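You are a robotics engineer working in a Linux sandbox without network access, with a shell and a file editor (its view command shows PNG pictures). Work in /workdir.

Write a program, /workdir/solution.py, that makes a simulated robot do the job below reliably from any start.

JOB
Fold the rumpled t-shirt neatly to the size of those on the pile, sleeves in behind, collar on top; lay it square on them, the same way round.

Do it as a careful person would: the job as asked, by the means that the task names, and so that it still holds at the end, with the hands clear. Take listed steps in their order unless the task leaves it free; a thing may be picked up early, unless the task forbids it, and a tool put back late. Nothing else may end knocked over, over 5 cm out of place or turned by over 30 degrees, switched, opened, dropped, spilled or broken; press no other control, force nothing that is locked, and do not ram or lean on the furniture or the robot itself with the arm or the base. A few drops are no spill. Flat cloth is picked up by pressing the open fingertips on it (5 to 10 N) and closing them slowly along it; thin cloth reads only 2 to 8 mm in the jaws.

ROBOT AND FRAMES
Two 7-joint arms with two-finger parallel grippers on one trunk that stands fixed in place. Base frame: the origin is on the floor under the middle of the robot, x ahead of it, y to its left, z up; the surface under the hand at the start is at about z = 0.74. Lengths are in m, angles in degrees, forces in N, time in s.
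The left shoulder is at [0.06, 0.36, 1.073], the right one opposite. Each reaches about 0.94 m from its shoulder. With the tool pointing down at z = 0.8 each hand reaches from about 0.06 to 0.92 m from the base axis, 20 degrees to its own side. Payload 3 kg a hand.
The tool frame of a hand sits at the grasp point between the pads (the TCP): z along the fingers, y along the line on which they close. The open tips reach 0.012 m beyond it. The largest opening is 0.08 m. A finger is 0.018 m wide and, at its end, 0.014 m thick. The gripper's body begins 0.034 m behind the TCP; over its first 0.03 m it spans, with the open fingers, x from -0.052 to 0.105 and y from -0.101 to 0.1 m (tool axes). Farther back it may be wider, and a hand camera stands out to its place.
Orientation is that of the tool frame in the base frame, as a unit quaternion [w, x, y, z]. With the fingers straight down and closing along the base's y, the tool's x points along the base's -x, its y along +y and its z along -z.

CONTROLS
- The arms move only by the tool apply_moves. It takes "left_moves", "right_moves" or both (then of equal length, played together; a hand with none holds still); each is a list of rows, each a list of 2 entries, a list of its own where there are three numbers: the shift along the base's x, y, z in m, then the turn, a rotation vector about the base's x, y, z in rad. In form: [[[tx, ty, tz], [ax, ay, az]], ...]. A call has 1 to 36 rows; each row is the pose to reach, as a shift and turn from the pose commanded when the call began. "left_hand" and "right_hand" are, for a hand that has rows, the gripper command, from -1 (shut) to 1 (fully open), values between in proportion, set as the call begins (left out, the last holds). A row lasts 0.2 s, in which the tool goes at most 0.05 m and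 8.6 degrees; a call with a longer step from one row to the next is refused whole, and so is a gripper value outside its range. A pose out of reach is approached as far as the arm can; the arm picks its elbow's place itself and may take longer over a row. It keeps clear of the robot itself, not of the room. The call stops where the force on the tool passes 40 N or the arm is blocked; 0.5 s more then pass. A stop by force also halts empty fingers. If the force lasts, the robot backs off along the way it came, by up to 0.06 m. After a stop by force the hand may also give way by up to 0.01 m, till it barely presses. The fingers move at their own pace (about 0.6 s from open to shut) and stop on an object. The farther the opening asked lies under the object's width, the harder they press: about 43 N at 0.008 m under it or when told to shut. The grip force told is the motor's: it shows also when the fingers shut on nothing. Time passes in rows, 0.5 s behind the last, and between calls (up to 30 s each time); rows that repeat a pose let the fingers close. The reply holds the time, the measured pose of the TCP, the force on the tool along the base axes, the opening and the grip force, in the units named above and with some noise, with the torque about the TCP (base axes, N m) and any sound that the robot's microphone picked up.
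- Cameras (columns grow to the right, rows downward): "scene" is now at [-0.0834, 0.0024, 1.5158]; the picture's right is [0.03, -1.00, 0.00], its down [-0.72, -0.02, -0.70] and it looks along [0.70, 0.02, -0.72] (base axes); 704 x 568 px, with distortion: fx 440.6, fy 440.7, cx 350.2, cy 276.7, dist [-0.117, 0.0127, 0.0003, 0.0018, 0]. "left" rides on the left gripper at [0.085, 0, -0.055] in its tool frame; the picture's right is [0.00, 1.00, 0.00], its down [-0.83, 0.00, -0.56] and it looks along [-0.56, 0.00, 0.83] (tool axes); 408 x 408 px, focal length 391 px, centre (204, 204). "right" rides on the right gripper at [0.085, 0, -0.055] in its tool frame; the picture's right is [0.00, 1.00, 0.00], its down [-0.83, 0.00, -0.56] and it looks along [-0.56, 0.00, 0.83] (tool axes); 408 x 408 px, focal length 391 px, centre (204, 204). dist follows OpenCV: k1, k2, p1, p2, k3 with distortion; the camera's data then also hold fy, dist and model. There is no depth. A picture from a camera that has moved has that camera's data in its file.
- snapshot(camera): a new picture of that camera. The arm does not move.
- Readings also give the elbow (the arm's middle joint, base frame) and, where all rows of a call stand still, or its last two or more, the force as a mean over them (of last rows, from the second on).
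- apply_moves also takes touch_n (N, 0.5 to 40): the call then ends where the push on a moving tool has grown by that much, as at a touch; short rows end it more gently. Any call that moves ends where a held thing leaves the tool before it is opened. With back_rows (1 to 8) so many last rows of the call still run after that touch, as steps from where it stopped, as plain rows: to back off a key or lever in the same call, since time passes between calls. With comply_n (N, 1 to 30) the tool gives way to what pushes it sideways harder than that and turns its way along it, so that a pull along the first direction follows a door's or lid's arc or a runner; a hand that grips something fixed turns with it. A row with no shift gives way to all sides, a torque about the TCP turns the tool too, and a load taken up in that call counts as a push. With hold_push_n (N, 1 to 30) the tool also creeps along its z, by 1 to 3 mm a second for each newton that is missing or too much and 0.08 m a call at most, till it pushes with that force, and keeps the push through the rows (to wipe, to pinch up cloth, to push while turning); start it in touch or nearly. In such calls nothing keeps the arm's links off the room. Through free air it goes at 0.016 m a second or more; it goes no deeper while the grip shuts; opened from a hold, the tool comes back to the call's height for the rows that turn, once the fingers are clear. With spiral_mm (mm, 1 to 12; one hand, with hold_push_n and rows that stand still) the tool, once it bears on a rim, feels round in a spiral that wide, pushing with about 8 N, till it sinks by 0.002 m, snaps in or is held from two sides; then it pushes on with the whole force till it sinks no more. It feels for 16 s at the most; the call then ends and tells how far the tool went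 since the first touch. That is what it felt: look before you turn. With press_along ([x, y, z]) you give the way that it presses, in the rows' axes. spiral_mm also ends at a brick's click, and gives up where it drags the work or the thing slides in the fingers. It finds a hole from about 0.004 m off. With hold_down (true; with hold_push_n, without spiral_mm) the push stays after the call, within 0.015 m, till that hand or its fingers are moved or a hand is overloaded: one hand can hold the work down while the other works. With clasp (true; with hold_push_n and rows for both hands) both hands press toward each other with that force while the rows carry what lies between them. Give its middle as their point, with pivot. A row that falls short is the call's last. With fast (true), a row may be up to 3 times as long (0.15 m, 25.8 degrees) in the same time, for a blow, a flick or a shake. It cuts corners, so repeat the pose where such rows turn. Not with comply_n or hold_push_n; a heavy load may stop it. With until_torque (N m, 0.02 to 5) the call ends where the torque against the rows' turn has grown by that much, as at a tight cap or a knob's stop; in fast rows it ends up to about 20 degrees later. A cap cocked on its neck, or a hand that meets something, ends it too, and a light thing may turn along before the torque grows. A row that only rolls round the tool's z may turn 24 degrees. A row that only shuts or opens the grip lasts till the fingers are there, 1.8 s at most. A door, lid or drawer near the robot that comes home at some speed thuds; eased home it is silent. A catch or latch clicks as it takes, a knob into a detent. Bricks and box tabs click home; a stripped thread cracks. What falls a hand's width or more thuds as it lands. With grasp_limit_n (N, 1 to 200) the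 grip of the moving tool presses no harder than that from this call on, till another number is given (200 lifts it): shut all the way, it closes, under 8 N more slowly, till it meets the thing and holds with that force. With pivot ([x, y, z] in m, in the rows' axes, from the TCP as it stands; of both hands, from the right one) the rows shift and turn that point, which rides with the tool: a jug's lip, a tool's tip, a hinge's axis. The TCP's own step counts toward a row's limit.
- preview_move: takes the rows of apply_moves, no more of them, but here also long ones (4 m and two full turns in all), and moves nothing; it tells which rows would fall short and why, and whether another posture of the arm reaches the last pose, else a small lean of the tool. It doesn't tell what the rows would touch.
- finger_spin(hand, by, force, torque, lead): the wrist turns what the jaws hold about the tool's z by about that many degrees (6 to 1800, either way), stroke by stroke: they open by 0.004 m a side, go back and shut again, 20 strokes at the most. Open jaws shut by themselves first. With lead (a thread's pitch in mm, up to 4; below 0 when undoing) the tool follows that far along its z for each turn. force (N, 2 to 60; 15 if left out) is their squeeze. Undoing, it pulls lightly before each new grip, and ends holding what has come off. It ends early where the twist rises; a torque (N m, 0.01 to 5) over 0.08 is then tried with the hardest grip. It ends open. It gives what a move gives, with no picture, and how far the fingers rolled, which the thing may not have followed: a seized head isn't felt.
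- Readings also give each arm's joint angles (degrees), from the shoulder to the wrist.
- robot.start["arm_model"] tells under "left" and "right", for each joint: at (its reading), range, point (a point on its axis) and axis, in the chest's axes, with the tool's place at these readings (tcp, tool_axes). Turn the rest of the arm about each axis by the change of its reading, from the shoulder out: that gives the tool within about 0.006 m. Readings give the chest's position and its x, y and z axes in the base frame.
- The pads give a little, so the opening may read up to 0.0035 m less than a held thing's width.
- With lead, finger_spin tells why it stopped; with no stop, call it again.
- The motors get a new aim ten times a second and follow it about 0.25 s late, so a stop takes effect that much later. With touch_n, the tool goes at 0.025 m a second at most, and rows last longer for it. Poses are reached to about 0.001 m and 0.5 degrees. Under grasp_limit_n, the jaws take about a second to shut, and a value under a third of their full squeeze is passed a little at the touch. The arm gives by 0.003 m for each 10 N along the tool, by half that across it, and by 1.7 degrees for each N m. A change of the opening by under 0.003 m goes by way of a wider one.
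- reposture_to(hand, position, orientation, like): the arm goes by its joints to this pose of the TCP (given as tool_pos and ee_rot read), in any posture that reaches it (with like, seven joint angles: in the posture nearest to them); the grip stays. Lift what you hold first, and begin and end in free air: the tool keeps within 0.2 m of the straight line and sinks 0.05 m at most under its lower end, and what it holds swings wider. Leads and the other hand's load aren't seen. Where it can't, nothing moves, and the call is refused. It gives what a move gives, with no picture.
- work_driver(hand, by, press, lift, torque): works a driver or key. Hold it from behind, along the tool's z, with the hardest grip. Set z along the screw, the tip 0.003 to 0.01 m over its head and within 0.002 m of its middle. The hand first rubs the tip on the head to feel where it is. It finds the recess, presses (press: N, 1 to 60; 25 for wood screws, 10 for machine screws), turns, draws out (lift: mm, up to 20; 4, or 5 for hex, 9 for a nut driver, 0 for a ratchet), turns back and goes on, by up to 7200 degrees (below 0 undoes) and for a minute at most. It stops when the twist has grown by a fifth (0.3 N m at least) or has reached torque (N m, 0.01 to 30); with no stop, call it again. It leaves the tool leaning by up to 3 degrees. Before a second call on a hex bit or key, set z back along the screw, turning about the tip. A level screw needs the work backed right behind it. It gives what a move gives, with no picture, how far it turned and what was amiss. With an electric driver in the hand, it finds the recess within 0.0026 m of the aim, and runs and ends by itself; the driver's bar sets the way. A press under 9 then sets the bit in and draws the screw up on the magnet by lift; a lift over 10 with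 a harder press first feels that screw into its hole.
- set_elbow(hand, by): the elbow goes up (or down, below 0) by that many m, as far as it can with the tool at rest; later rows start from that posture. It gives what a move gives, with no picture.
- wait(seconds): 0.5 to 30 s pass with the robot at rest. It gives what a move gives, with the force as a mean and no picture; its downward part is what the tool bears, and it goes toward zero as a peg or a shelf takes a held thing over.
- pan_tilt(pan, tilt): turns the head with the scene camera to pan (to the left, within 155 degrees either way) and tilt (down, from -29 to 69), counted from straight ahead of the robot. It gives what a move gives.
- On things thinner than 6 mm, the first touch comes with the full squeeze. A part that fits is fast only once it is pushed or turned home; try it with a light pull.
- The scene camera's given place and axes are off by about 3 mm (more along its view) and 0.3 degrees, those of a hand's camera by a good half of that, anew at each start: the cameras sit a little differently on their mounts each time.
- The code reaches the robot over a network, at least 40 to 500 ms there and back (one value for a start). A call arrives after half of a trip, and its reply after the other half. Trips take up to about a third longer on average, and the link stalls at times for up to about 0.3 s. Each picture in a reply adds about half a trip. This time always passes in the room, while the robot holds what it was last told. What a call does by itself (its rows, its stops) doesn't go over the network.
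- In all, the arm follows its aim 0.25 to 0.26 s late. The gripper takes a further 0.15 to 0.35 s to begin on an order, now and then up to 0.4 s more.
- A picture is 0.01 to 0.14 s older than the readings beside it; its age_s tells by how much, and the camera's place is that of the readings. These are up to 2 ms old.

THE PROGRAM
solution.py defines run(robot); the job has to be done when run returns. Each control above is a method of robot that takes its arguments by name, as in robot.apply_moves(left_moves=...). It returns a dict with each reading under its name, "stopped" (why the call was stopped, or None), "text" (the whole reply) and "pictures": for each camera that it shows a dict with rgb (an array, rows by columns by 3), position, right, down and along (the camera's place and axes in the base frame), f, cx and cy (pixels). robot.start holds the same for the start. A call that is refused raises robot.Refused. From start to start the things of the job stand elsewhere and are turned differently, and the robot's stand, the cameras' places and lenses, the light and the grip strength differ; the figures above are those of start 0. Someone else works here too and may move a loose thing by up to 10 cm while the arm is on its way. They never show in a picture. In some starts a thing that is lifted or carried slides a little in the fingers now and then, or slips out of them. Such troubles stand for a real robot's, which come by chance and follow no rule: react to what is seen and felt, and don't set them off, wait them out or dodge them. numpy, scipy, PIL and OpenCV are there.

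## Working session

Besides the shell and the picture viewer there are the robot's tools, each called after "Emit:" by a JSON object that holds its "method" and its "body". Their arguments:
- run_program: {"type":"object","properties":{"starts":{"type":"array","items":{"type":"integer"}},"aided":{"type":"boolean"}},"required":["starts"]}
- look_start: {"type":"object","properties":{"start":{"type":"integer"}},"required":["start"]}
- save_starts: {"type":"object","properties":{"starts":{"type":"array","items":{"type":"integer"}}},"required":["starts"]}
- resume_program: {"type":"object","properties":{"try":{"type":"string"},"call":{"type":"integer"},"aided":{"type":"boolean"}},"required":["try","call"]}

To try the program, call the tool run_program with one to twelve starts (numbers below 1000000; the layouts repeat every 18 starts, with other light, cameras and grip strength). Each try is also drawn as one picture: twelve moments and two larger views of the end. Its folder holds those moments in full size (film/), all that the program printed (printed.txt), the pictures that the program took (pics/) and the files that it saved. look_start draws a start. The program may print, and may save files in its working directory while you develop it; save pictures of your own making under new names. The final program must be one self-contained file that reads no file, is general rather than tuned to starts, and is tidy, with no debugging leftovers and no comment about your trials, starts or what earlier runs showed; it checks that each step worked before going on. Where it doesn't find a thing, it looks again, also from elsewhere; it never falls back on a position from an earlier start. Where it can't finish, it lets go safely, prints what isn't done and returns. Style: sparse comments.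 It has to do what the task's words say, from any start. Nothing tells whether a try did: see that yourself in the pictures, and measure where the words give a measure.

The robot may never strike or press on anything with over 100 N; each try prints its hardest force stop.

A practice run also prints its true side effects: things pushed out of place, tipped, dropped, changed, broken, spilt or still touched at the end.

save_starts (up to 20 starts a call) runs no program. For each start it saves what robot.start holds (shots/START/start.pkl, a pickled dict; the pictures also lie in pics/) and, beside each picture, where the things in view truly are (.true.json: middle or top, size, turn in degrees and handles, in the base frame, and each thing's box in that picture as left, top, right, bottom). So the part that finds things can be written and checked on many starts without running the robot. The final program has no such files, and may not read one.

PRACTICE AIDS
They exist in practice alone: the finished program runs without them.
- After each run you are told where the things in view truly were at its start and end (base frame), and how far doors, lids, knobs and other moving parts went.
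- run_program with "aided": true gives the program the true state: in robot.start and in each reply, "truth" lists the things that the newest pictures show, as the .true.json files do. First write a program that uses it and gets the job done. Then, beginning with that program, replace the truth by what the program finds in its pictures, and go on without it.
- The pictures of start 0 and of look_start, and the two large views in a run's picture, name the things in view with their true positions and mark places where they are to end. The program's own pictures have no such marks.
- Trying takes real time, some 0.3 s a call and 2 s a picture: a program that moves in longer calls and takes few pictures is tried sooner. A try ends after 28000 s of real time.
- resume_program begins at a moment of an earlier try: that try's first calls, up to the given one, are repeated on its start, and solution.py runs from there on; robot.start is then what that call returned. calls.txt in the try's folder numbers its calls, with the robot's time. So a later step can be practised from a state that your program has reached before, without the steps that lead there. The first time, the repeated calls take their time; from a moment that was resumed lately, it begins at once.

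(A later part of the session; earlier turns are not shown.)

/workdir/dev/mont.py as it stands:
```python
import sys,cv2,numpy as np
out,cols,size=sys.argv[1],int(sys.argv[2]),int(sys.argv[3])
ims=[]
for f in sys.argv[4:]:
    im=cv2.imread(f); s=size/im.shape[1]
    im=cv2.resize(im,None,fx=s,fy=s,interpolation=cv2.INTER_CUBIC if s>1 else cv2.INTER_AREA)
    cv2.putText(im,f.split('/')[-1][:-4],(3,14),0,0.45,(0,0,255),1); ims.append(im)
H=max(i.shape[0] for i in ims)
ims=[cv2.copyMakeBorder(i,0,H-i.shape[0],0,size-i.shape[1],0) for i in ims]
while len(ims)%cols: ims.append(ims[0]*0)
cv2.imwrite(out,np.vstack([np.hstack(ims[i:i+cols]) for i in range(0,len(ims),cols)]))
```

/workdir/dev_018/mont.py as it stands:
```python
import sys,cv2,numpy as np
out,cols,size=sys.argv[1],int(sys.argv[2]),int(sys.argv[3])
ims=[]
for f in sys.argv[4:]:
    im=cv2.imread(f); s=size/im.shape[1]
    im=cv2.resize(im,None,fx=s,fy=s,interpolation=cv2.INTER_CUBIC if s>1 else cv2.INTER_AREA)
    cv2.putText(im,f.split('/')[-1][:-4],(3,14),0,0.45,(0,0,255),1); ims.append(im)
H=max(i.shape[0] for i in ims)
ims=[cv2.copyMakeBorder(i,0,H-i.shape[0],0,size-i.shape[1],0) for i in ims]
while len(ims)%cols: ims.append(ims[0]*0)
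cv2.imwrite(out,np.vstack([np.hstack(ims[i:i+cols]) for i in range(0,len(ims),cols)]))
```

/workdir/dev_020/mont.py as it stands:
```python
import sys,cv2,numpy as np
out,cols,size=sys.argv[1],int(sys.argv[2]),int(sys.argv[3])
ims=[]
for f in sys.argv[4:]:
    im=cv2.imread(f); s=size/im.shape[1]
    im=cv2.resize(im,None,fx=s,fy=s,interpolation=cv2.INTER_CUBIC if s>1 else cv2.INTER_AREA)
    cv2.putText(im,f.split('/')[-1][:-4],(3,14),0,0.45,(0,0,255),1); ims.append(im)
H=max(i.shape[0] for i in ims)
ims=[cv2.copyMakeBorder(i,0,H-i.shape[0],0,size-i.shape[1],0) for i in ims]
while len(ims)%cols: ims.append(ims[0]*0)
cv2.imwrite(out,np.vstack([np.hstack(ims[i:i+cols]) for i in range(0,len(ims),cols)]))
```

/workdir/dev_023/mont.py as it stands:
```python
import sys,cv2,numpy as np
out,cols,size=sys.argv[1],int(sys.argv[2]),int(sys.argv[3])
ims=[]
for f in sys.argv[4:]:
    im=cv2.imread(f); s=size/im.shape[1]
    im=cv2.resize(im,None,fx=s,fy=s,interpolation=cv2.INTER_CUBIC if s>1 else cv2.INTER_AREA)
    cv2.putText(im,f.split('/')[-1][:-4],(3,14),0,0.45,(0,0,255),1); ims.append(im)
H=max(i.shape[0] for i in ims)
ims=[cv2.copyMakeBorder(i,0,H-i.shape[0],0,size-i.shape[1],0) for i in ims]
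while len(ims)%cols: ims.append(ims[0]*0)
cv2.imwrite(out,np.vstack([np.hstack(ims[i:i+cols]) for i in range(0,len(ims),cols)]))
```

Emit:
{"method": "run_program", "body": {"starts": [138,139,140,141,142,143,144,145,146,147,148,149]}}

```text
start 138: the program ran to its end; ended at 318 s after 175 calls; force stops 0; side effects: none; picture: runs/026_start138/film.png
truly, at the start (base frame, m): teal t-shirt middle [0.535, -0.031, 0.762]; folded teal t-shirt middle [0.565, -0.329, 0.771], turned -89.0 degrees; folded teal t-shirt middle [0.575, -0.325, 0.75], turned -91.0 degrees; switch block middle [0.675, 0.405, 0.749], turned -90.0 degrees; capacitor block middle [0.58, -0.541, 0.766], turned -90.0 degrees; power resistor block middle [0.515, -0.541, 0.762], turned -90.0 degrees; saddle clip middle [0.735, 0.405, 0.749], turned -90.0 degrees; diode block middle [0.645, -0.541, 0.76], turned 90.0 degrees; yellow lamp block middle [0.71, -0.541, 0.763], turned -90.0 degrees; toggle block middle [0.58, -0.593, 0.765], turned 90.0 degrees; diode block middle [0.515, -0.593, 0.76], turned -90.0 degrees; dimmer block middle [0.645, -0.593, 0.764], turned -90.0 degrees; power resistor block middle [0.775, -0.541, 0.762], turned -90.0 degrees; buggy motor middle [0.805, 0.432, 0.747], turned -180.0 degrees; buzzer block middle [0.71, -0.593, 0.762], turned -90.0 degrees
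truly, at the end (base frame, m): teal t-shirt middle [0.547, -0.325, 0.796]; folded teal t-shirt middle [0.565, -0.329, 0.771], turned -89.0 degrees; folded teal t-shirt middle [0.575, -0.325, 0.75], turned -91.0 degrees; switch block middle [0.675, 0.405, 0.749], turned -90.0 degrees; saddle clip middle [0.735, 0.405, 0.749], turned -90.0 degrees
The shirt lies folded on the pile.

start 139: the program ran to its end; ended at 258 s after 150 calls; force stops 0; side effects: none; picture: runs/026_start139/film.png
truly, at the start (base frame, m): teal t-shirt middle [0.582, -0.068, 0.762]; folded teal t-shirt middle [0.515, -0.379, 0.771], turned -89.0 degrees; folded teal t-shirt middle [0.525, -0.375, 0.75], turned -91.0 degrees; diode block middle [0.595, -0.591, 0.76], turned 90.0 degrees; capacitor block middle [0.53, -0.591, 0.766], turned -90.0 degrees; yellow lamp block middle [0.66, -0.591, 0.763], turned -90.0 degrees; power resistor block middle [0.725, -0.591, 0.762], turned -90.0 degrees; power resistor block middle [0.465, -0.591, 0.762], turned -90.0 degrees; dimmer block middle [0.595, -0.643, 0.764], turned -90.0 degrees; buzzer block middle [0.66, -0.643, 0.762], turned -90.0 degrees; toggle block middle [0.53, -0.643, 0.765], turned 90.0 degrees; bulb block middle [0.725, -0.643, 0.766], turned 90.0 degrees; diode block middle [0.465, -0.643, 0.76], turned -90.0 degrees
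truly, at the end (base frame, m): teal t-shirt middle [0.503, -0.381, 0.796]; folded teal t-shirt middle [0.515, -0.38, 0.771], turned -89.0 degrees; folded teal t-shirt middle [0.525, -0.375, 0.75], turned -91.0 degrees; switch block middle [0.625, 0.355, 0.749], turned -90.0 degrees; saddle clip middle [0.685, 0.355, 0.749], turned -90.0 degrees
The shirt lies folded on the pile.

start 140: the program ran to its end; ended at 298 s after 150 calls; force stops 0; side effects: none; picture: runs/026_start140/film.png
truly, at the start (base frame, m): teal t-shirt middle [0.554, -0.025, 0.762]; folded teal t-shirt middle [0.515, -0.28, 0.771], turned -89.0 degrees; folded teal t-shirt middle [0.525, -0.276, 0.75], turned -91.0 degrees; capacitor block middle [0.53, -0.491, 0.766], turned -90.0 degrees; power resistor block middle [0.465, -0.491, 0.762], turned -90.0 degrees; diode block middle [0.595, -0.491, 0.76], turned 90.0 degrees; yellow lamp block middle [0.66, -0.491, 0.763], turned -90.0 degrees; toggle block middle [0.53, -0.543, 0.765], turned 90.0 degrees; diode block middle [0.465, -0.543, 0.76], turned -90.0 degrees; dimmer block middle [0.595, -0.543, 0.764], turned -90.0 degrees; saddle clip middle [0.685, 0.455, 0.749], turned -90.0 degrees; switch block middle [0.625, 0.455, 0.749], turned -90.0 degrees; power resistor block middle [0.725, -0.491, 0.762], turned -90.0 degrees; buzzer block middle [0.66, -0.543, 0.762], turned -90.0 degrees
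truly, at the end (base frame, m): teal t-shirt middle [0.501, -0.269, 0.794]; folded teal t-shirt middle [0.515, -0.28, 0.771], turned -89.0 degrees; folded teal t-shirt middle [0.525, -0.276, 0.75], turned -91.0 degrees; switch block middle [0.625, 0.455, 0.749], turned -90.0 degrees; saddle clip middle [0.685, 0.455, 0.749], turned -90.0 degrees
The shirt lies folded on the pile.

start 141: the program ran to its end; ended at 442 s after 231 calls; force stops 0; side effects: none; picture: runs/026_start141/film.png
truly, at the start (base frame, m): teal t-shirt middle [0.671, 0.046, 0.762]; folded teal t-shirt middle [0.615, -0.28, 0.771], turned -89.0 degrees; folded teal t-shirt middle [0.625, -0.276, 0.75], turned -91.0 degrees; switch block middle [0.725, 0.455, 0.749], turned -90.0 degrees; capacitor block middle [0.63, -0.491, 0.766], turned -90.0 degrees; power resistor block middle [0.565, -0.491, 0.762], turned -90.0 degrees; diode block middle [0.695, -0.491, 0.76], turned 90.0 degrees; saddle clip middle [0.785, 0.455, 0.749], turned -90.0 degrees; yellow lamp block middle [0.76, -0.491, 0.763], turned -90.0 degrees
truly, at the end (base frame, m): teal t-shirt middle [0.594, -0.274, 0.797]; folded teal t-shirt middle [0.615, -0.28, 0.771], turned -89.0 degrees; folded teal t-shirt middle [0.625, -0.276, 0.75], turned -91.0 degrees; switch block middle [0.725, 0.455, 0.749], turned -90.0 degrees; saddle clip middle [0.785, 0.455, 0.749], turned -90.0 degrees
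The shirt lies folded on the pile.

start 142: the program ran to its end; ended at 348 s after 192 calls; force stops 0; side effects: none; picture: runs/026_start142/film.png
truly, at the start (base frame, m): teal t-shirt middle [0.577, 0.061, 0.762]; folded teal t-shirt middle [0.565, -0.229, 0.771], turned -89.0 degrees; folded teal t-shirt middle [0.575, -0.225, 0.75], turned -91.0 degrees; capacitor block middle [0.58, -0.441, 0.766], turned -90.0 degrees; power resistor block middle [0.515, -0.441, 0.762], turned -90.0 degrees; diode block middle [0.645, -0.441, 0.76], turned 90.0 degrees; yellow lamp block middle [0.71, -0.441, 0.763], turned -90.0 degrees; toggle block middle [0.58, -0.493, 0.765], turned 90.0 degrees; diode block middle [0.515, -0.493, 0.76], turned -90.0 degrees; switch block middle [0.675, 0.505, 0.749], turned -90.0 degrees; dimmer block middle [0.645, -0.493, 0.764], turned -90.0 degrees; power resistor block middle [0.775, -0.441, 0.762], turned -90.0 degrees; buzzer block middle [0.71, -0.493, 0.762], turned -90.0 degrees; saddle clip middle [0.735, 0.505, 0.749], turned -90.0 degrees; bulb block middle [0.775, -0.493, 0.766], turned 90.0 degrees
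truly, at the end (base frame, m): teal t-shirt middle [0.549, -0.22, 0.794]; folded teal t-shirt middle [0.565, -0.229, 0.771], turned -89.0 degrees; folded teal t-shirt middle [0.575, -0.225, 0.75], turned -91.0 degrees; switch block middle [0.675, 0.505, 0.749], turned -90.0 degrees; saddle clip middle [0.735, 0.505, 0.749], turned -90.0 degrees
The shirt lies folded on the pile.

start 143: the program ran to its end; ended at 1942 s after 891 calls; force stops 1, the hardest at 40 N; side effects: none; picture: runs/026_start143/film.png
truly, at the start (base frame, m): teal t-shirt middle [0.583, 0.263, 0.762]; folded teal t-shirt middle [0.565, -0.03, 0.771], turned -89.0 degrees; folded teal t-shirt middle [0.575, -0.026, 0.75], turned -91.0 degrees; power resistor block middle [0.515, -0.241, 0.762], turned -90.0 degrees; capacitor block middle [0.58, -0.241, 0.766], turned -90.0 degrees; diode block middle [0.515, -0.293, 0.76], turned -90.0 degrees; toggle block middle [0.58, -0.293, 0.765], turned 90.0 degrees; diode block middle [0.645, -0.241, 0.76], turned 90.0 degrees
truly, at the end (base frame, m): teal t-shirt middle [0.498, 0.372, 0.743]; folded teal t-shirt middle [0.565, -0.03, 0.771], turned -89.0 degrees; folded teal t-shirt middle [0.575, -0.026, 0.75], turned -91.0 degrees; switch block middle [0.675, 0.705, 0.749], turned -90.0 degrees; saddle clip middle [0.735, 0.705, 0.749], turned -90.0 degrees
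Not done: the shirt is not folded and checked on the pile in the time allowed.

start 144: the program ran to its end; ended at 271 s after 150 calls; force stops 0; side effects: none; picture: runs/026_start144/film.png
truly, at the start (base frame, m): teal t-shirt middle [0.662, -0.037, 0.762]; folded teal t-shirt middle [0.615, -0.329, 0.771], turned -89.0 degrees; folded teal t-shirt middle [0.625, -0.325, 0.75], turned -91.0 degrees; switch block middle [0.725, 0.405, 0.749], turned -90.0 degrees; saddle clip middle [0.785, 0.405, 0.749], turned -90.0 degrees; power resistor block middle [0.565, -0.541, 0.762], turned -90.0 degrees; capacitor block middle [0.63, -0.541, 0.766], turned -90.0 degrees; diode block middle [0.695, -0.541, 0.76], turned 90.0 degrees; buggy motor middle [0.855, 0.432, 0.747], turned -180.0 degrees; yellow lamp block middle [0.76, -0.541, 0.763], turned -90.0 degrees; diode block middle [0.565, -0.593, 0.76], turned -90.0 degrees; toggle block middle [0.63, -0.593, 0.765], turned 90.0 degrees; pusher propeller middle [0.935, 0.39, 0.746], turned -90.0 degrees; dimmer block middle [0.695, -0.593, 0.764], turned -90.0 degrees
truly, at the end (base frame, m): teal t-shirt middle [0.6, -0.328, 0.796]; folded teal t-shirt middle [0.615, -0.329, 0.771], turned -89.0 degrees; folded teal t-shirt middle [0.625, -0.325, 0.75], turned -91.0 degrees; switch block middle [0.725, 0.405, 0.749], turned -90.0 degrees; saddle clip middle [0.785, 0.405, 0.749], turned -90.0 degrees
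The shirt lies folded on the pile.

start 145: the program ran to its end; ended at 316 s after 171 calls; force stops 0; side effects: none; picture: runs/026_start145/film.png
truly, at the start (base frame, m): teal t-shirt middle [0.593, -0.026, 0.762]; folded teal t-shirt middle [0.515, -0.329, 0.771], turned -89.0 degrees; folded teal t-shirt middle [0.525, -0.325, 0.75], turned -91.0 degrees; switch block middle [0.625, 0.405, 0.749], turned -90.0 degrees; saddle clip middle [0.685, 0.405, 0.749], turned -90.0 degrees; power resistor block middle [0.465, -0.541, 0.762], turned -90.0 degrees; capacitor block middle [0.53, -0.541, 0.766], turned -90.0 degrees; diode block middle [0.595, -0.541, 0.76], turned 90.0 degrees; buggy motor middle [0.755, 0.432, 0.747], turned -180.0 degrees
truly, at the end (base frame, m): teal t-shirt middle [0.497, -0.32, 0.793]; folded teal t-shirt middle [0.515, -0.329, 0.771], turned -89.0 degrees; folded teal t-shirt middle [0.525, -0.325, 0.75], turned -91.0 degrees; switch block middle [0.625, 0.405, 0.749], turned -90.0 degrees; saddle clip middle [0.685, 0.405, 0.749], turned -90.0 degrees
The shirt lies folded on the pile.

start 146: the program ran to its end; ended at 283 s after 152 calls; force stops 1, the hardest at 40 N; side effects: none; picture: runs/026_start146/film.png
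truly, at the start (base frame, m): teal t-shirt middle [0.675, -0.026, 0.762]; folded teal t-shirt middle [0.615, -0.279, 0.771], turned -89.0 degrees; folded teal t-shirt middle [0.625, -0.275, 0.75], turned -91.0 degrees; power resistor block middle [0.565, -0.491, 0.762], turned -90.0 degrees; capacitor block middle [0.63, -0.491, 0.766], turned -90.0 degrees; switch block middle [0.725, 0.455, 0.749], turned -90.0 degrees; diode block middle [0.695, -0.491, 0.76], turned 90.0 degrees; diode block middle [0.565, -0.543, 0.76], turned -90.0 degrees; saddle clip middle [0.785, 0.455, 0.749], turned -90.0 degrees; toggle block middle [0.63, -0.543, 0.765], turned 90.0 degrees; yellow lamp block middle [0.76, -0.491, 0.763], turned -90.0 degrees
truly, at the end (base frame, m): teal t-shirt middle [0.601, -0.275, 0.795]; folded teal t-shirt middle [0.615, -0.279, 0.771], turned -89.0 degrees; folded teal t-shirt middle [0.625, -0.275, 0.75], turned -91.0 degrees; switch block middle [0.725, 0.455, 0.749], turned -90.0 degrees; saddle clip middle [0.785, 0.455, 0.749], turned -90.0 degrees
The shirt lies folded on the pile.

start 147: the program ran to its end; ended at 258 s after 151 calls; force stops 0; side effects: none; picture: runs/026_start147/film.png
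truly, at the start (base frame, m): teal t-shirt middle [0.649, 0.061, 0.762]; folded teal t-shirt middle [0.565, -0.229, 0.771], turned -89.0 degrees; folded teal t-shirt middle [0.575, -0.225, 0.75], turned -91.0 degrees; switch block middle [0.675, 0.505, 0.749], turned -90.0 degrees; power resistor block middle [0.515, -0.441, 0.762], turned -90.0 degrees; saddle clip middle [0.735, 0.505, 0.749], turned -90.0 degrees; capacitor block middle [0.58, -0.441, 0.766], turned -90.0 degrees; diode block middle [0.645, -0.441, 0.76], turned 90.0 degrees; diode block middle [0.515, -0.493, 0.76], turned -90.0 degrees; buggy motor middle [0.805, 0.532, 0.747], turned -180.0 degrees; toggle block middle [0.58, -0.493, 0.765], turned 90.0 degrees; yellow lamp block middle [0.71, -0.441, 0.763], turned -90.0 degrees; dimmer block middle [0.645, -0.493, 0.764], turned -90.0 degrees
truly, at the end (base frame, m): teal t-shirt middle [0.552, -0.223, 0.794]; folded teal t-shirt middle [0.565, -0.229, 0.771], turned -89.0 degrees; folded teal t-shirt middle [0.575, -0.225, 0.75], turned -91.0 degrees; switch block middle [0.675, 0.505, 0.749], turned -90.0 degrees; saddle clip middle [0.735, 0.505, 0.749], turned -90.0 degrees
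The shirt lies folded on the pile.

start 148: the program ran to its end; ended at 276 s after 150 calls; force stops 0; side effects: none; picture: runs/026_start148/film.png
truly, at the start (base frame, m): teal t-shirt middle [0.58, -0.037, 0.762]; folded teal t-shirt middle [0.565, -0.28, 0.771], turned -89.0 degrees; folded teal t-shirt middle [0.575, -0.276, 0.75], turned -91.0 degrees; switch block middle [0.675, 0.455, 0.749], turned -90.0 degrees; power resistor block middle [0.515, -0.491, 0.762], turned -90.0 degrees; capacitor block middle [0.58, -0.491, 0.766], turned -90.0 degrees; saddle clip middle [0.735, 0.455, 0.749], turned -90.0 degrees; diode block middle [0.645, -0.491, 0.76], turned 90.0 degrees; diode block middle [0.515, -0.543, 0.76], turned -90.0 degrees; yellow lamp block middle [0.71, -0.491, 0.763], turned -90.0 degrees; toggle block middle [0.58, -0.543, 0.765], turned 90.0 degrees; buggy motor middle [0.805, 0.482, 0.747], turned 180.0 degrees
truly, at the end (base frame, m): teal t-shirt middle [0.554, -0.276, 0.796]; folded teal t-shirt middle [0.565, -0.28, 0.771], turned -89.0 degrees; folded teal t-shirt middle [0.575, -0.276, 0.75], turned -91.0 degrees; switch block middle [0.675, 0.455, 0.749], turned -90.0 degrees; saddle clip middle [0.735, 0.455, 0.749], turned -90.0 degrees
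The shirt lies folded on the pile.

start 149: the program ran to its end; ended at 268 s after 149 calls; force stops 0; side effects: none; picture: runs/026_start149/film.png
truly, at the start (base frame, m): teal t-shirt middle [0.719, 0.063, 0.762]; folded teal t-shirt middle [0.665, -0.279, 0.771], turned -89.0 degrees; folded teal t-shirt middle [0.675, -0.275, 0.75], turned -91.0 degrees; power resistor block middle [0.615, -0.491, 0.762], turned -90.0 degrees; switch block middle [0.775, 0.455, 0.749], turned -90.0 degrees; capacitor block middle [0.68, -0.491, 0.766], turned -90.0 degrees; diode block middle [0.615, -0.543, 0.76], turned -90.0 degrees; saddle clip middle [0.835, 0.455, 0.749], turned -90.0 degrees; diode block middle [0.745, -0.491, 0.76], turned 90.0 degrees; toggle block middle [0.68, -0.543, 0.765], turned 90.0 degrees
truly, at the end (base frame, m): teal t-shirt middle [0.649, -0.271, 0.796]; folded teal t-shirt middle [0.665, -0.279, 0.771], turned -89.0 degrees; folded teal t-shirt middle [0.675, -0.275, 0.75], turned -91.0 degrees; switch block middle [0.775, 0.455, 0.749], turned -90.0 degrees; saddle clip middle [0.835, 0.455, 0.749], turned -90.0 degrees
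The shirt lies folded on the pile.
```

```bash
cd /workdir; for s in $(seq 138 149); do echo "== $s"; grep -E '^(FINAL|TROUBLE|REPINCH|pushed|GRIP|package|STEP take)' runs/026_start$s/log.txt | cut -c1-200; done; python3 dev/mont.py /tmp/m.png 4 408 $(for s in $(seq 138 149); do ls runs/026_start$s/d*_top_*.png | sort -V | tail -1; done)
```

```text
== 138
package 0.188 0.22 89.868 0.04
package 0.19 0.218 -178.897 0.04
GRIP 8.5 8.2
FINAL 0.033 (-0.003+0.01j) 0.371 [0.005,-0.002,-0.01,-0.001] 0.839 0.981 []
== 139
package 0.193 0.219 -89.69 0.041
package 0.197 0.215 -174.965 0.041
GRIP 6.3 6.8
FINAL 0.033 (0.008-0.002j) -2.414 [-0.001,0.001,-0.003,0.003] 0.858 1.049 []
== 140
package 0.189 0.217 -86.644 0.04
package 0.192 0.218 -177.048 0.041
GRIP 8.0 7.0
FINAL 0.03 (-0.001-0.001j) -1.027 [0.001,-0.004,-0.008,0.014] 0.851 1.067 []
== 141
package 0.183 0.21 89.415 0.037
package 0.179 0.21 -178.95 0.037
GRIP 8.2 8.0
FINAL 0.034 (-0.002-0.001j) 6.628 [0.005,-0.007,-0.012,-0.0] 0.825 0.933 []
== 142
TROUBLE the trailing tip is out of reach 
package 0.182 0.215 89.845 0.038
package 0.183 0.216 179.738 0.039
GRIP 8.7 7.7
FINAL 0.035 (0.008+0.005j) 2.81 [-0.0,-0.006,-0.005,0.016] 0.799 0.826 []
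== 143
TROUBLE the cloth slipped out of a hand 
== 144
package 0.19 0.216 -94.505 0.04
package 0.189 0.214 -176.218 0.04
GRIP 7.3 7.3
FINAL 0.033 (0.003-0.007j) -0.925 [0.0,-0.002,-0.007,-0.001] 0.871 1.023 []
== 145
package 0.181 0.21 87.967 0.037
package 0.178 0.217 -179.069 0.038
GRIP 7.7 7.2
FINAL 0.032 (-0.001+0.01j) -1.93 [0.002,-0.006,-0.011,0.011] 0.834 1.045 []
== 146
package 0.189 0.209 -89.739 0.038
package 0.189 0.211 -177.085 0.039
GRIP 9.0 8.1
FINAL 0.035 (0.001-0.004j) -2.12 [-0.004,-0.005,-0.009,0.005] 0.805 0.888 []
== 147
package 0.188 0.218 -88.379 0.04
package 0.194 0.216 -174.835 0.041
GRIP 8.7 7.5
FINAL 0.03 (-0.002-0.009j) -1.993 [-0.002,-0.002,-0.007,0.011] 0.845 1.053 []
== 148
package 0.184 0.216 -88.662 0.039
package 0.187 0.217 -177.287 0.039
GRIP 8.0 7.7
FINAL 0.031 (0.002-0.002j) -2.124 [-0.001,-0.003,-0.003,0.007] 0.889 1.073 []
== 149
package 0.182 0.217 -95.181 0.039
package 0.183 0.214 -177.047 0.038
GRIP 8.5 8.4
FINAL 0.036 (0.001+0.005j) -1.178 [-0.001,-0.008,-0.008,0.004] 0.841 1.061 []
```

View /tmp/m.png

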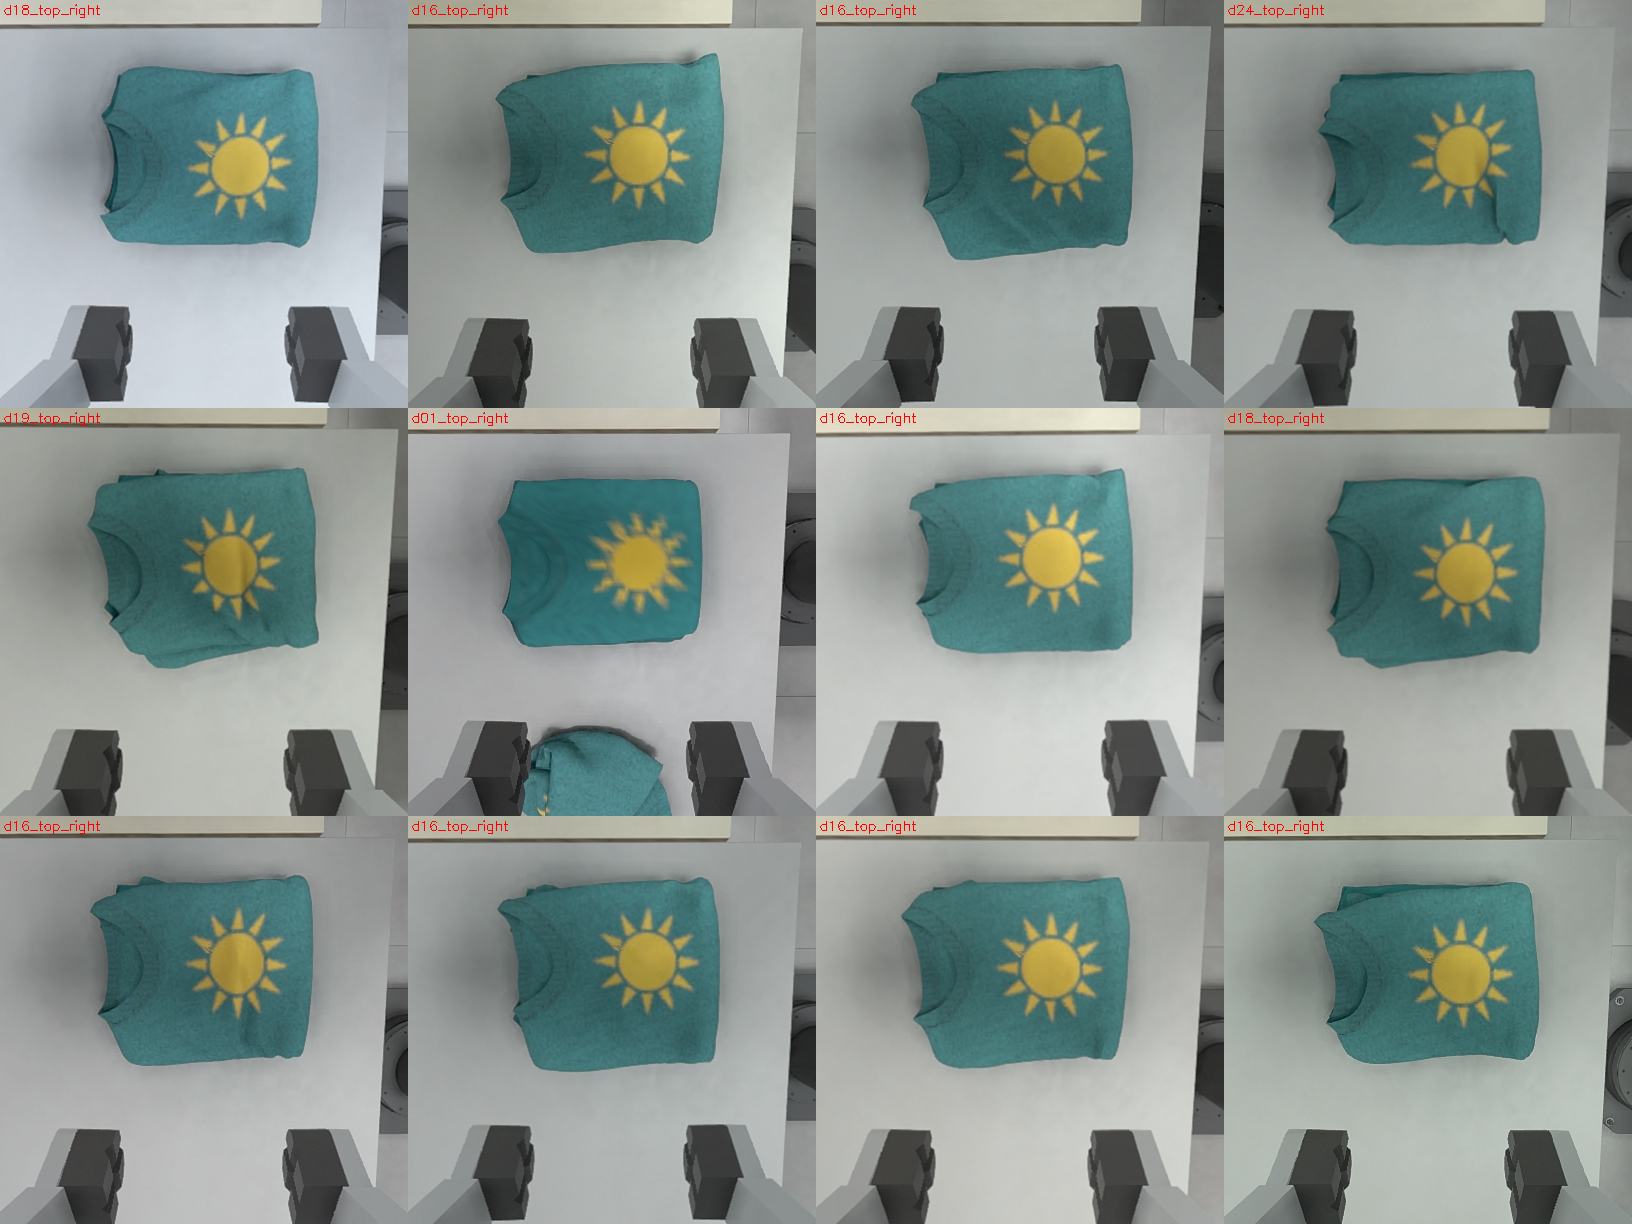

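```bash
cd /workdir; grep -vE '^\[|^posture|^drift|^draw' runs/026_start143/log.txt | cut -c1-170 | head -150; grep -n "stopp\|force" runs/026_start143/log.txt | head -5 | cut -c1-300; grep -n "force" runs/026_start146/log.txt | cut -c1-300
```

```text
pile 0.776 (0.567-0.028j) 1.11 0.175 0.216 (0.525-0.029j) 0.006 (0.002-0.004j) 0.348 0.341 306.021 2.006
layout 0.208 0.203 0.193 0.0 0.0
crease? False False 0.2 0.004 0.0 None
STEP ends
hang 0.56 0.42 False
hanging 0.274 0.0
lay_away (0.674+0.341j) 0.274
layout 0.597 0.534 0.597 0.001 0.0
crease? False False -0.001 0.202 0.0 None
STEP edge 4.323 0.288 0.435
hang 0.288 0.288 True
hanging 0.456 0.0
lay_toward (0.37+0.341j) (0.765+0.341j) 0.435
layout 0.993 0.91 0.978 0.0 0.005
crease? True True 0.002 0.391 0.461 (0.357+0.505j)
STEP edge -0.791 0.37 0.4
hang 0.37 0.34 False
hanging 0.418 0.006
lay_toward (0.37+0.341j) (0.79+0.341j) 0.4
layout 0.805 0.841 0.93 0.0 0.0
crease? False True -0.003 0.411 1.0 None
STEP edge 4.453 0.32 0.45
hang 0.32 0.318 False
hanging 0.484 0.0
lay_toward (0.37+0.341j) (0.77+0.341j) 0.45
layout 0.748 0.745 0.768 0.0 0.005
crease? False False 0.106 0.302 0.942 None
STEP ends
hang 0.56 0.494 False
hanging 0.264 0.005
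lay_away (0.664+0.341j) 0.264
layout 0.643 0.628 0.651 0.001 0.005
crease? False False 0.2 0.004 0.855 None
STEP edge 2.443 0.313 0.45
hang 0.313 0.313 True
hanging 0.434 0.0
lay_toward (0.37+0.341j) (0.77+0.341j) 0.45
layout 0.827 0.837 0.871 0.0 0.005
crease? False False 0.078 0.328 0.99 None
STEP ends
hang 0.56 0.52 False
hanging 0.314 0.006
lay_away (0.714+0.341j) 0.314
layout 0.808 0.681 0.7 0.0 0.005
crease? False False 0.2 0.004 0.932 None
STEP edge 1.964 0.328 0.45
hang 0.328 0.328 True
hanging 0.436 0.0
lay_toward (0.37+0.341j) (0.78+0.341j) 0.45
layout 0.937 0.878 0.917 0.0 0.005
crease? False False 0.045 0.361 1.0 None
STEP ends
hang 0.56 0.522 False
hanging 0.272 0.005
lay_away (0.672+0.341j) 0.272
layout 0.779 0.66 0.677 0.0 0.005
crease? False False 0.2 0.004 0.918 None
STEP edge 2.332 0.309 0.45
hang 0.309 0.308 True
hanging 0.432 0.0
lay_toward (0.37+0.341j) (0.77+0.341j) 0.45
layout 1.096 0.923 0.969 0.0 0.005
crease? True False 0.02 0.386 0.998 None
STEP ends
hang 0.56 0.52 False
hanging 0.296 0.006
lay_away (0.696+0.341j) 0.296
layout 0.794 0.666 0.683 0.0 0.005
crease? False False 0.2 0.004 0.925 None
STEP edge 1.857 0.313 0.45
hang 0.313 0.311 True
hanging 0.446 0.0
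lay_toward (0.37+0.341j) (0.77+0.341j) 0.45
layout 0.869 0.885 0.925 0.0 0.005
crease? False False 0.031 0.378 0.981 None
STEP edge 2.179 0.37 0.4
hang 0.37 0.371 True
hanging 0.418 0.006
lay_toward (0.37+0.341j) (0.8+0.341j) 0.4
layout 0.857 0.858 0.942 0.0 0.0
crease? False True -0.0 0.402 0.996 (0.637+0.145j)
STEP edge 1.139 0.306 0.45
hang 0.306 0.304 True
hanging 0.504 0.0
lay_toward (0.37+0.341j) (0.77+0.341j) 0.45
layout 0.635 0.812 0.877 0.0 0.005
crease? False False 0.039 0.359 0.521 None
STEP ends
hang 0.56 0.479 False
hanging 0.27 0.0
lay_away (0.67+0.341j) 0.27
layout 0.696 0.587 0.614 0.0 0.0
crease? False False 0.2 0.004 0.441 None
STEP ends
hang 0.56 0.49 False
hanging 0.278 0.006
lay_away (0.678+0.341j) 0.278
layout 0.536 0.567 0.616 0.0 0.005
crease? False False 0.2 0.004 0.325 None
STEP edge 3.257 0.309 0.45
TROUBLE the cloth slipped out of a hand 
layout 0.314 0.382 0.371 0.001 0.0
crease? False False 0.2 0.004 0.977 None
STEP ends
hang 0.56 0.48 False
hanging 0.218 0.0
lay_away (0.65+0.341j) 0.218
layout 0.442 0.512 0.55 0.004 0.0
crease? False False 0.2 0.004 0.402 None
STEP ends
hang 0.56 0.504 False
hanging 0.222 0.0
lay_away (0.65+0.341j) 0.222
layout 0.635 0.532 0.553 0.001 0.0
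crease? False False 0.2 0.004 0.53 None
STEP ends
hang 0.56 0.489 False
hanging 0.164 0.001
lay_away (0.65+0.341j) 0.164
layout 0.509 0.423 0.432 0.003 0.0
crease? False False 0.2 0.004 0.472 None
STEP ends
hang 0.56 0.485 False
hanging 0.32 0.005
lay_away (0.72+0.341j) 0.32
layout 0.827 0.721 0.771 0.0 0.005
crease? False False -0.005 0.32 0.605 (0.454+0.19j)
STEP edge 2.056 0.306 0.45
hang 0.306 0.302 False
hanging 0.442 0.006
lay_toward (0.37+0.341j) (0.77+0.341j) 0.45
layout 0.602 0.724 0.768 0.0 0.0
crease? False False 0.138 0.272 0.721 None
STEP ends
hang 0.56 0.482 False
hanging 0.274 0.0
lay_away (0.674+0.341j) 0.274
layout 0.685 0.602 0.607 0.001 0.0
crease? False False 0.2 0.004 0.955 None
STEP ends
preview refused [[left,(0.688+0.098j),-151.135,-0j]]
preview refused [[left,(0.688+0.098j),28.865,0j]]
preview refused [[left,(0.688+0.098j),-151.135,(-6.13-3.379j)]]
preview refused [[left,(0.688+0.098j),-151.135,(8.758+4.828j)]]
preview refused [[left,(0.688+0.098j),-151.135,(-12.261-6.759j)]]
preview refused [[left,(0.688+0.098j),28.865,(-8.758-4.828j)]]
hang 0.56 0.448 False
hanging 0.27 0.0
lay_away (0.67+0.341j) 0.27
layout 0.75 0.573 0.623 0.0 0.0
35:[34] apply t=63.8 real=22 stopped in row 6 (left hand): the force on the tool changed by as much  l:[0.429, 0.552, 1.273] w=2.6 F=[-0.2, -1.8, -0.4] e=[-0.01, 0.41, 1.39] r:[0.428, 0.132, 1.269] w=4.5 F=[-0.4, 2.1, -1.1] e=[0.14, -0.27, 1.38]
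81:[74] apply t=147.1 real=10 stopped in row 3 (left hand): the force on the tool changed by as much  l:[0.428, 0.511, 1.211] w=3.3 F=[1.1, -8.0, 0.9] e=[-0.03, 0.39, 1.38] r:[0.424, 0.172, 1.209] w=2.6 F=[-0.8, 8.6, 0.2] e=[0.15, -0.25, 1.37]
103:[93] apply t=187.4 real=11 stopped in row 3 (left hand): the force on the tool changed by as much  l:[0.429, 0.501, 1.262] w=2.9 F=[-0.7, -3.1, 0.1] e=[-0.03, 0.42, 1.38] r:[0.426, 0.183, 1.264] w=2.4 F=[-0.6, 2.7, -0.2] e=[0.15, -0.23, 1.36]
136:[124] apply t=263.2 real=26 stopped in row 7 (right hand): the force on the tool changed by as muc  l:[0.428, 0.589, 1.273] w=4.0 F=[-0.2, -1.9, -0.9] e=[-0.01, 0.45, 1.38] r:[0.426, 0.095, 1.27] w=4.9 F=[-0.6, 2.5, -0.8] e=[0.12, -0.29, 1.39]
192:[175] apply t=378.5 real=11 stopped in row 7 (right hand): the force on the tool changed by as muc  l:[0.429, 0.601, 1.272] w=3.7 F=[0.1, -0.8, 0.0] e=[-0.0, 0.45, 1.38] r:[0.428, 0.081, 1.27] w=4.9 F=[0.2, 2.4, 0.4] e=[0.12, -0.3, 1.39]
35:[34] apply t=63.5 real=37 stopped in row 10 (left hand): the force on the tool changed by as muc  l:[0.478, 0.296, 1.271] w=1.8 F=[0.3, -1.5, -0.3] e=[0.01, 0.37, 1.39] r:[0.478, -0.114, 1.27] w=4.6 F=[0.6, 2.3, -0.7] e=[0.05, -0.35, 1.4]
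56:[52] apply t=90.8 real=15 stopped in row 1 (right hand): the force on the tool passed its limit   l:[0.459, 0.048, 0.755] w=2.3 F=[-0.5, -0.7, 1.8] e=[0.26, 0.24, 1.31] r:[0.707, -0.102, 0.753] w=3.1 F=[0.1, -0.9, 0.2] e=[0.35, -0.29, 1.2]
```

```bash
cd /workdir; python3 dev/mont.py /tmp/m.png 6 300 $(ls runs/026_start143/d*_survey.png | sort -V | head -30)
```

```text
(no output)
```

View /tmp/m.png

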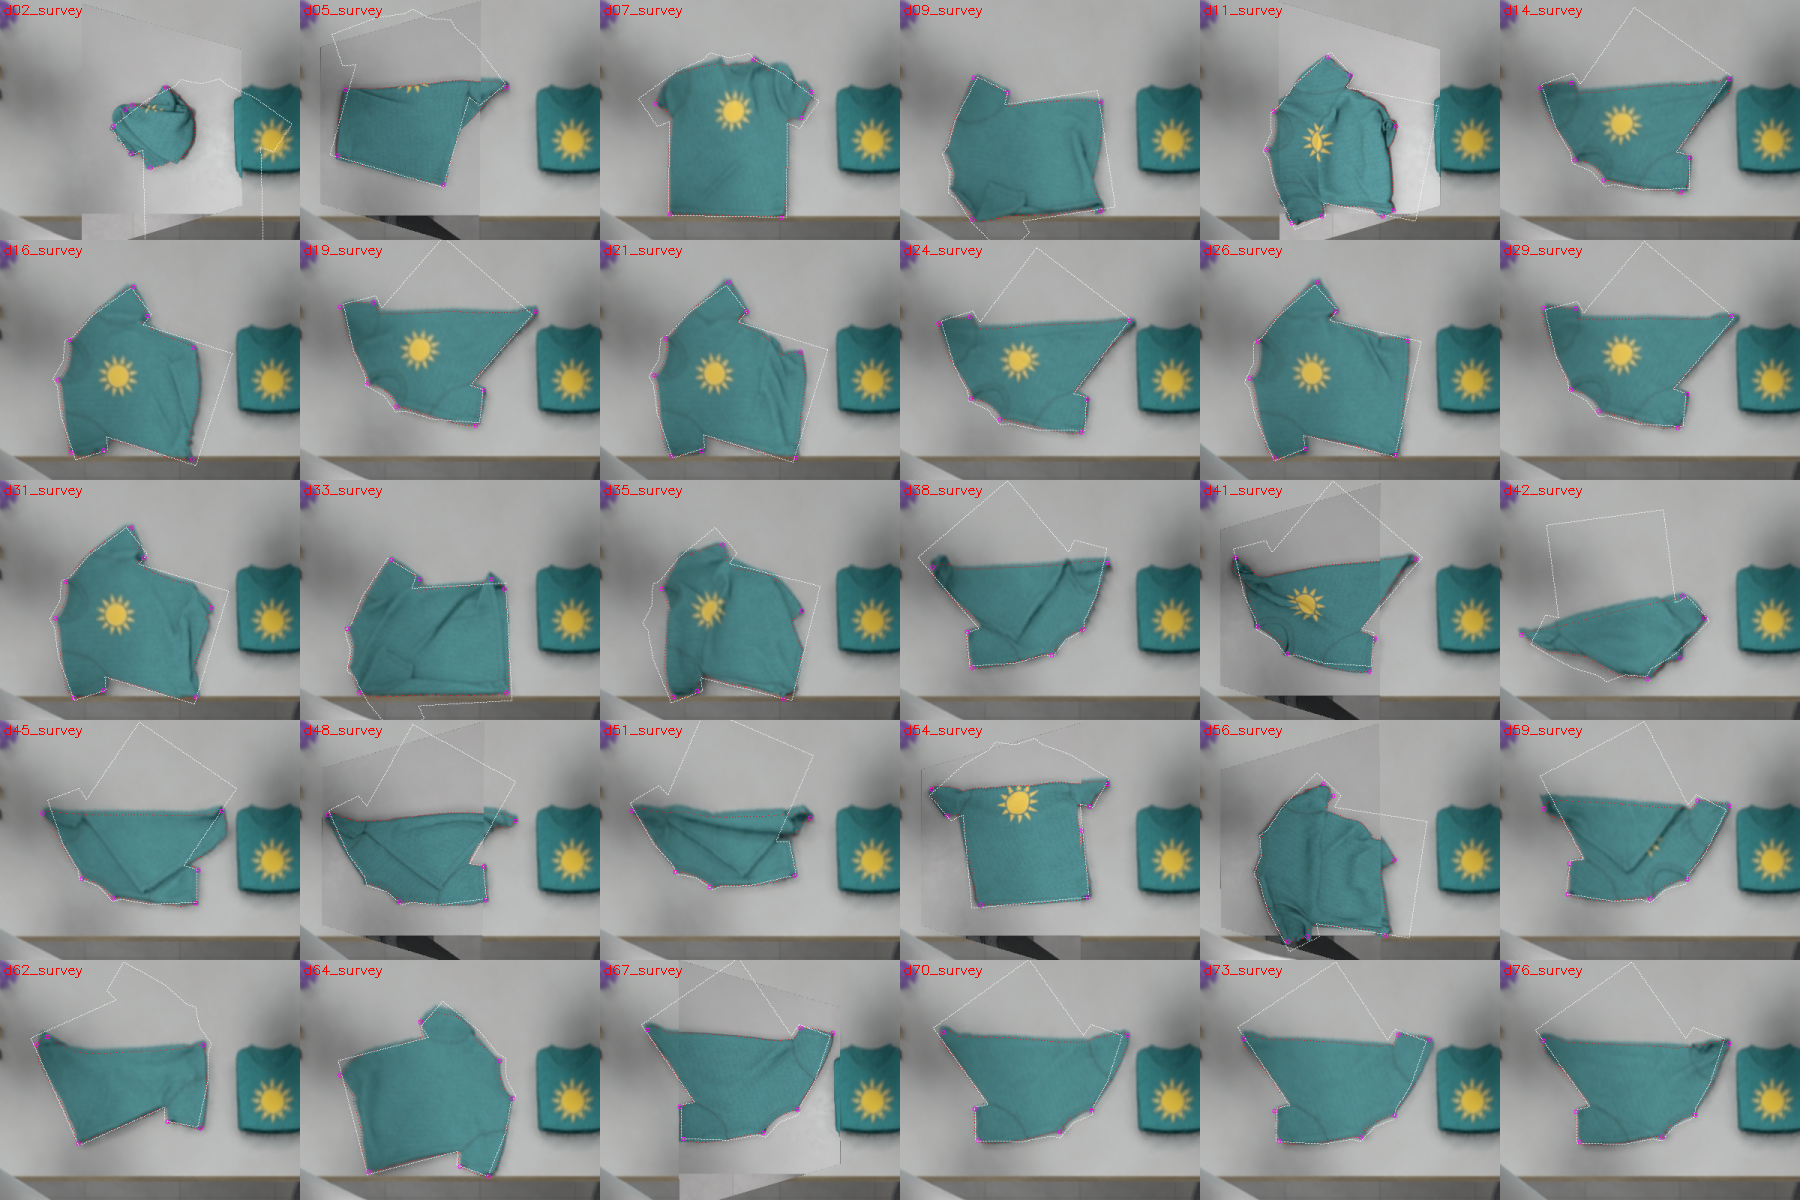

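```bash
cd /workdir; cat dev/offline.py; for d in runs/*_start*; do s=${d##*start}; if [ $((s % 18)) -eq 17 ] && [ -f $d/log.txt ]; then echo $d $(grep -E '^STEP' $d/log.txt | awk '{printf "%s ", $2}' | cut -c1-250); fi; done; echo; for d in runs/02[36]_start*; do echo $d $(grep -E '^STEP' $d/log.txt | awk '{printf "%s ", $2}' | cut -c1-200); done
```

```text
import sys,glob,os,re,numpy as np,cv2,time
sys.path.insert(0,'/workdir'); import solution as S
files=[os.path.abspath(f) for f in sys.argv[1:]]
os.makedirs('/tmp/off',exist_ok=True); os.chdir('/tmp/off'); os.system('rm -f *')
tiles=[]
for f in files:
    d=np.load(f); j=S.Job.__new__(S.Job)
    l=[x for x in open(os.path.dirname(f)+'/log.txt') if x.startswith('pile ')][0].split()
    j.pile=S.Box.__new__(S.Box); c=complex(l[2]); j.pile.axis=1+0j; j.pile.width,j.pile.length=0.175,0.216; j.pile.fold=c-0.108; j.pile_z=0.776
    j.edge=float(d['edge']); j.middle=c.imag+0.38; j.shirt=d['shirt']; j.print=d['print']; j.sun_area=0.005
    class A:
        can=staticmethod(lambda *a:True)
    j.arms=A; t=time.time()
    L=S.Layout(j.shirt); kind='crease'; plan=j.best_plan(j.crease_plans(L))
    if not plan: kind='edge'; plan=L.score>0.3 and j.best_plan(j.edge_plans(L))
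    im=np.full(S.GRID.shape+(3,),200,np.uint8); im[j.shirt]=(120,120,40); im[j.print]=(0,200,255); im[S.cells(L.place(L.shape.line.points))]=(0,0,0)
    if plan:
        for h,p in plan['poses'].items():
            i,k=S.cells(p.p); q=S.cells(p.p+0.025*1j*S.toward(p.yaw)); r=S.cells(p.p-0.025*1j*S.toward(p.yaw))
            cv2.line(im,(int(q[1]),int(q[0])),(int(r[1]),int(r[0])),(0,0,255) if h=='left' else (255,0,0),4)
    i,k=S.cells(complex(j.edge,j.middle)); im[i]=0
    im=im[i-20:i+320,k-180:k+180][::-1,::-1].copy()
    cv2.putText(im,f"{f.split('start')[1][:-11]} {L.score:.2f} {kind if plan else 'ends'} {plan['cost'] if plan else 0:.1f}",(3,20),0,0.75,(0,0,160),2)
    tiles.append(cv2.resize(im,(225,212),interpolation=cv2.INTER_AREA))
while len(tiles)%8: tiles.append(tiles[0]*0)
cv2.imwrite('/tmp/m.png',np.vstack([np.hstack(tiles[i:i+8]) for i in range(0,len(tiles),8)]))
runs/010_start17
runs/017_start17
runs/018_start53 ends edge edge crease turn turn swivel carry
runs/020_start89 ends edge edge edge edge ends
runs/023_start107 ends edge edge crease turn turn swivel carry
runs/025_start107 ends edge edge crease turn turn swivel
runs/026_start143 ends edge edge edge ends edge ends edge ends edge ends edge edge edge ends ends edge ends ends ends ends edge ends ends edge ends ends ends ends ends ends ends edge

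runs/023_start102 ends edge edge edge edge crease turn turn swivel carry
runs/023_start103 ends edge edge crease turn turn swivel carry
runs/023_start104 ends ends edge edge crease turn turn swivel carry
runs/023_start107 ends edge edge crease turn turn swivel carry
runs/023_start108 ends edge crease turn turn swivel carry
runs/023_start109 ends edge crease turn turn swivel carry take ends ends edge ends edge crease turn turn swivel carry take ends ends edge crease turn turn ends ends edge crease turn turn swivel carry take ends edge edg
runs/023_start110 ends edge crease turn turn swivel carry
runs/023_start113 ends edge crease turn turn swivel carry
runs/023_start116 ends ends edge edge edge crease turn turn swivel carry
runs/023_start117 ends ends edge crease turn turn swivel bring carry take ends edge ends edge edge crease edge crease turn turn swivel bring carry
runs/023_start119 ends edge edge crease turn turn swivel bring carry
runs/023_start137 ends edge edge crease turn turn swivel bring carry take ends edge ends edge ends ends edge crease turn turn swivel bring carry
runs/026_start138 ends edge edge crease turn turn swivel carry
runs/026_start139 ends edge crease turn turn swivel carry
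runs/026_start140 ends edge crease turn turn swivel carry
runs/026_start141 ends edge edge edge edge edge crease turn turn swivel carry
runs/026_start142 ends ends edge edge crease turn turn swivel carry
runs/026_start143 ends edge edge edge ends edge ends edge ends edge ends edge edge edge ends ends edge ends ends ends ends edge ends ends edge ends ends ends ends ends ends ends edge
runs/026_start144 ends edge crease turn turn swivel carry
runs/026_start145 ends edge edge crease turn turn swivel carry
runs/026_start146 ends edge crease turn turn swivel carry
runs/026_start147 ends edge crease turn turn swivel carry
runs/026_start148 ends edge crease turn turn swivel carry
runs/026_start149 ends edge crease turn turn swivel carry
```

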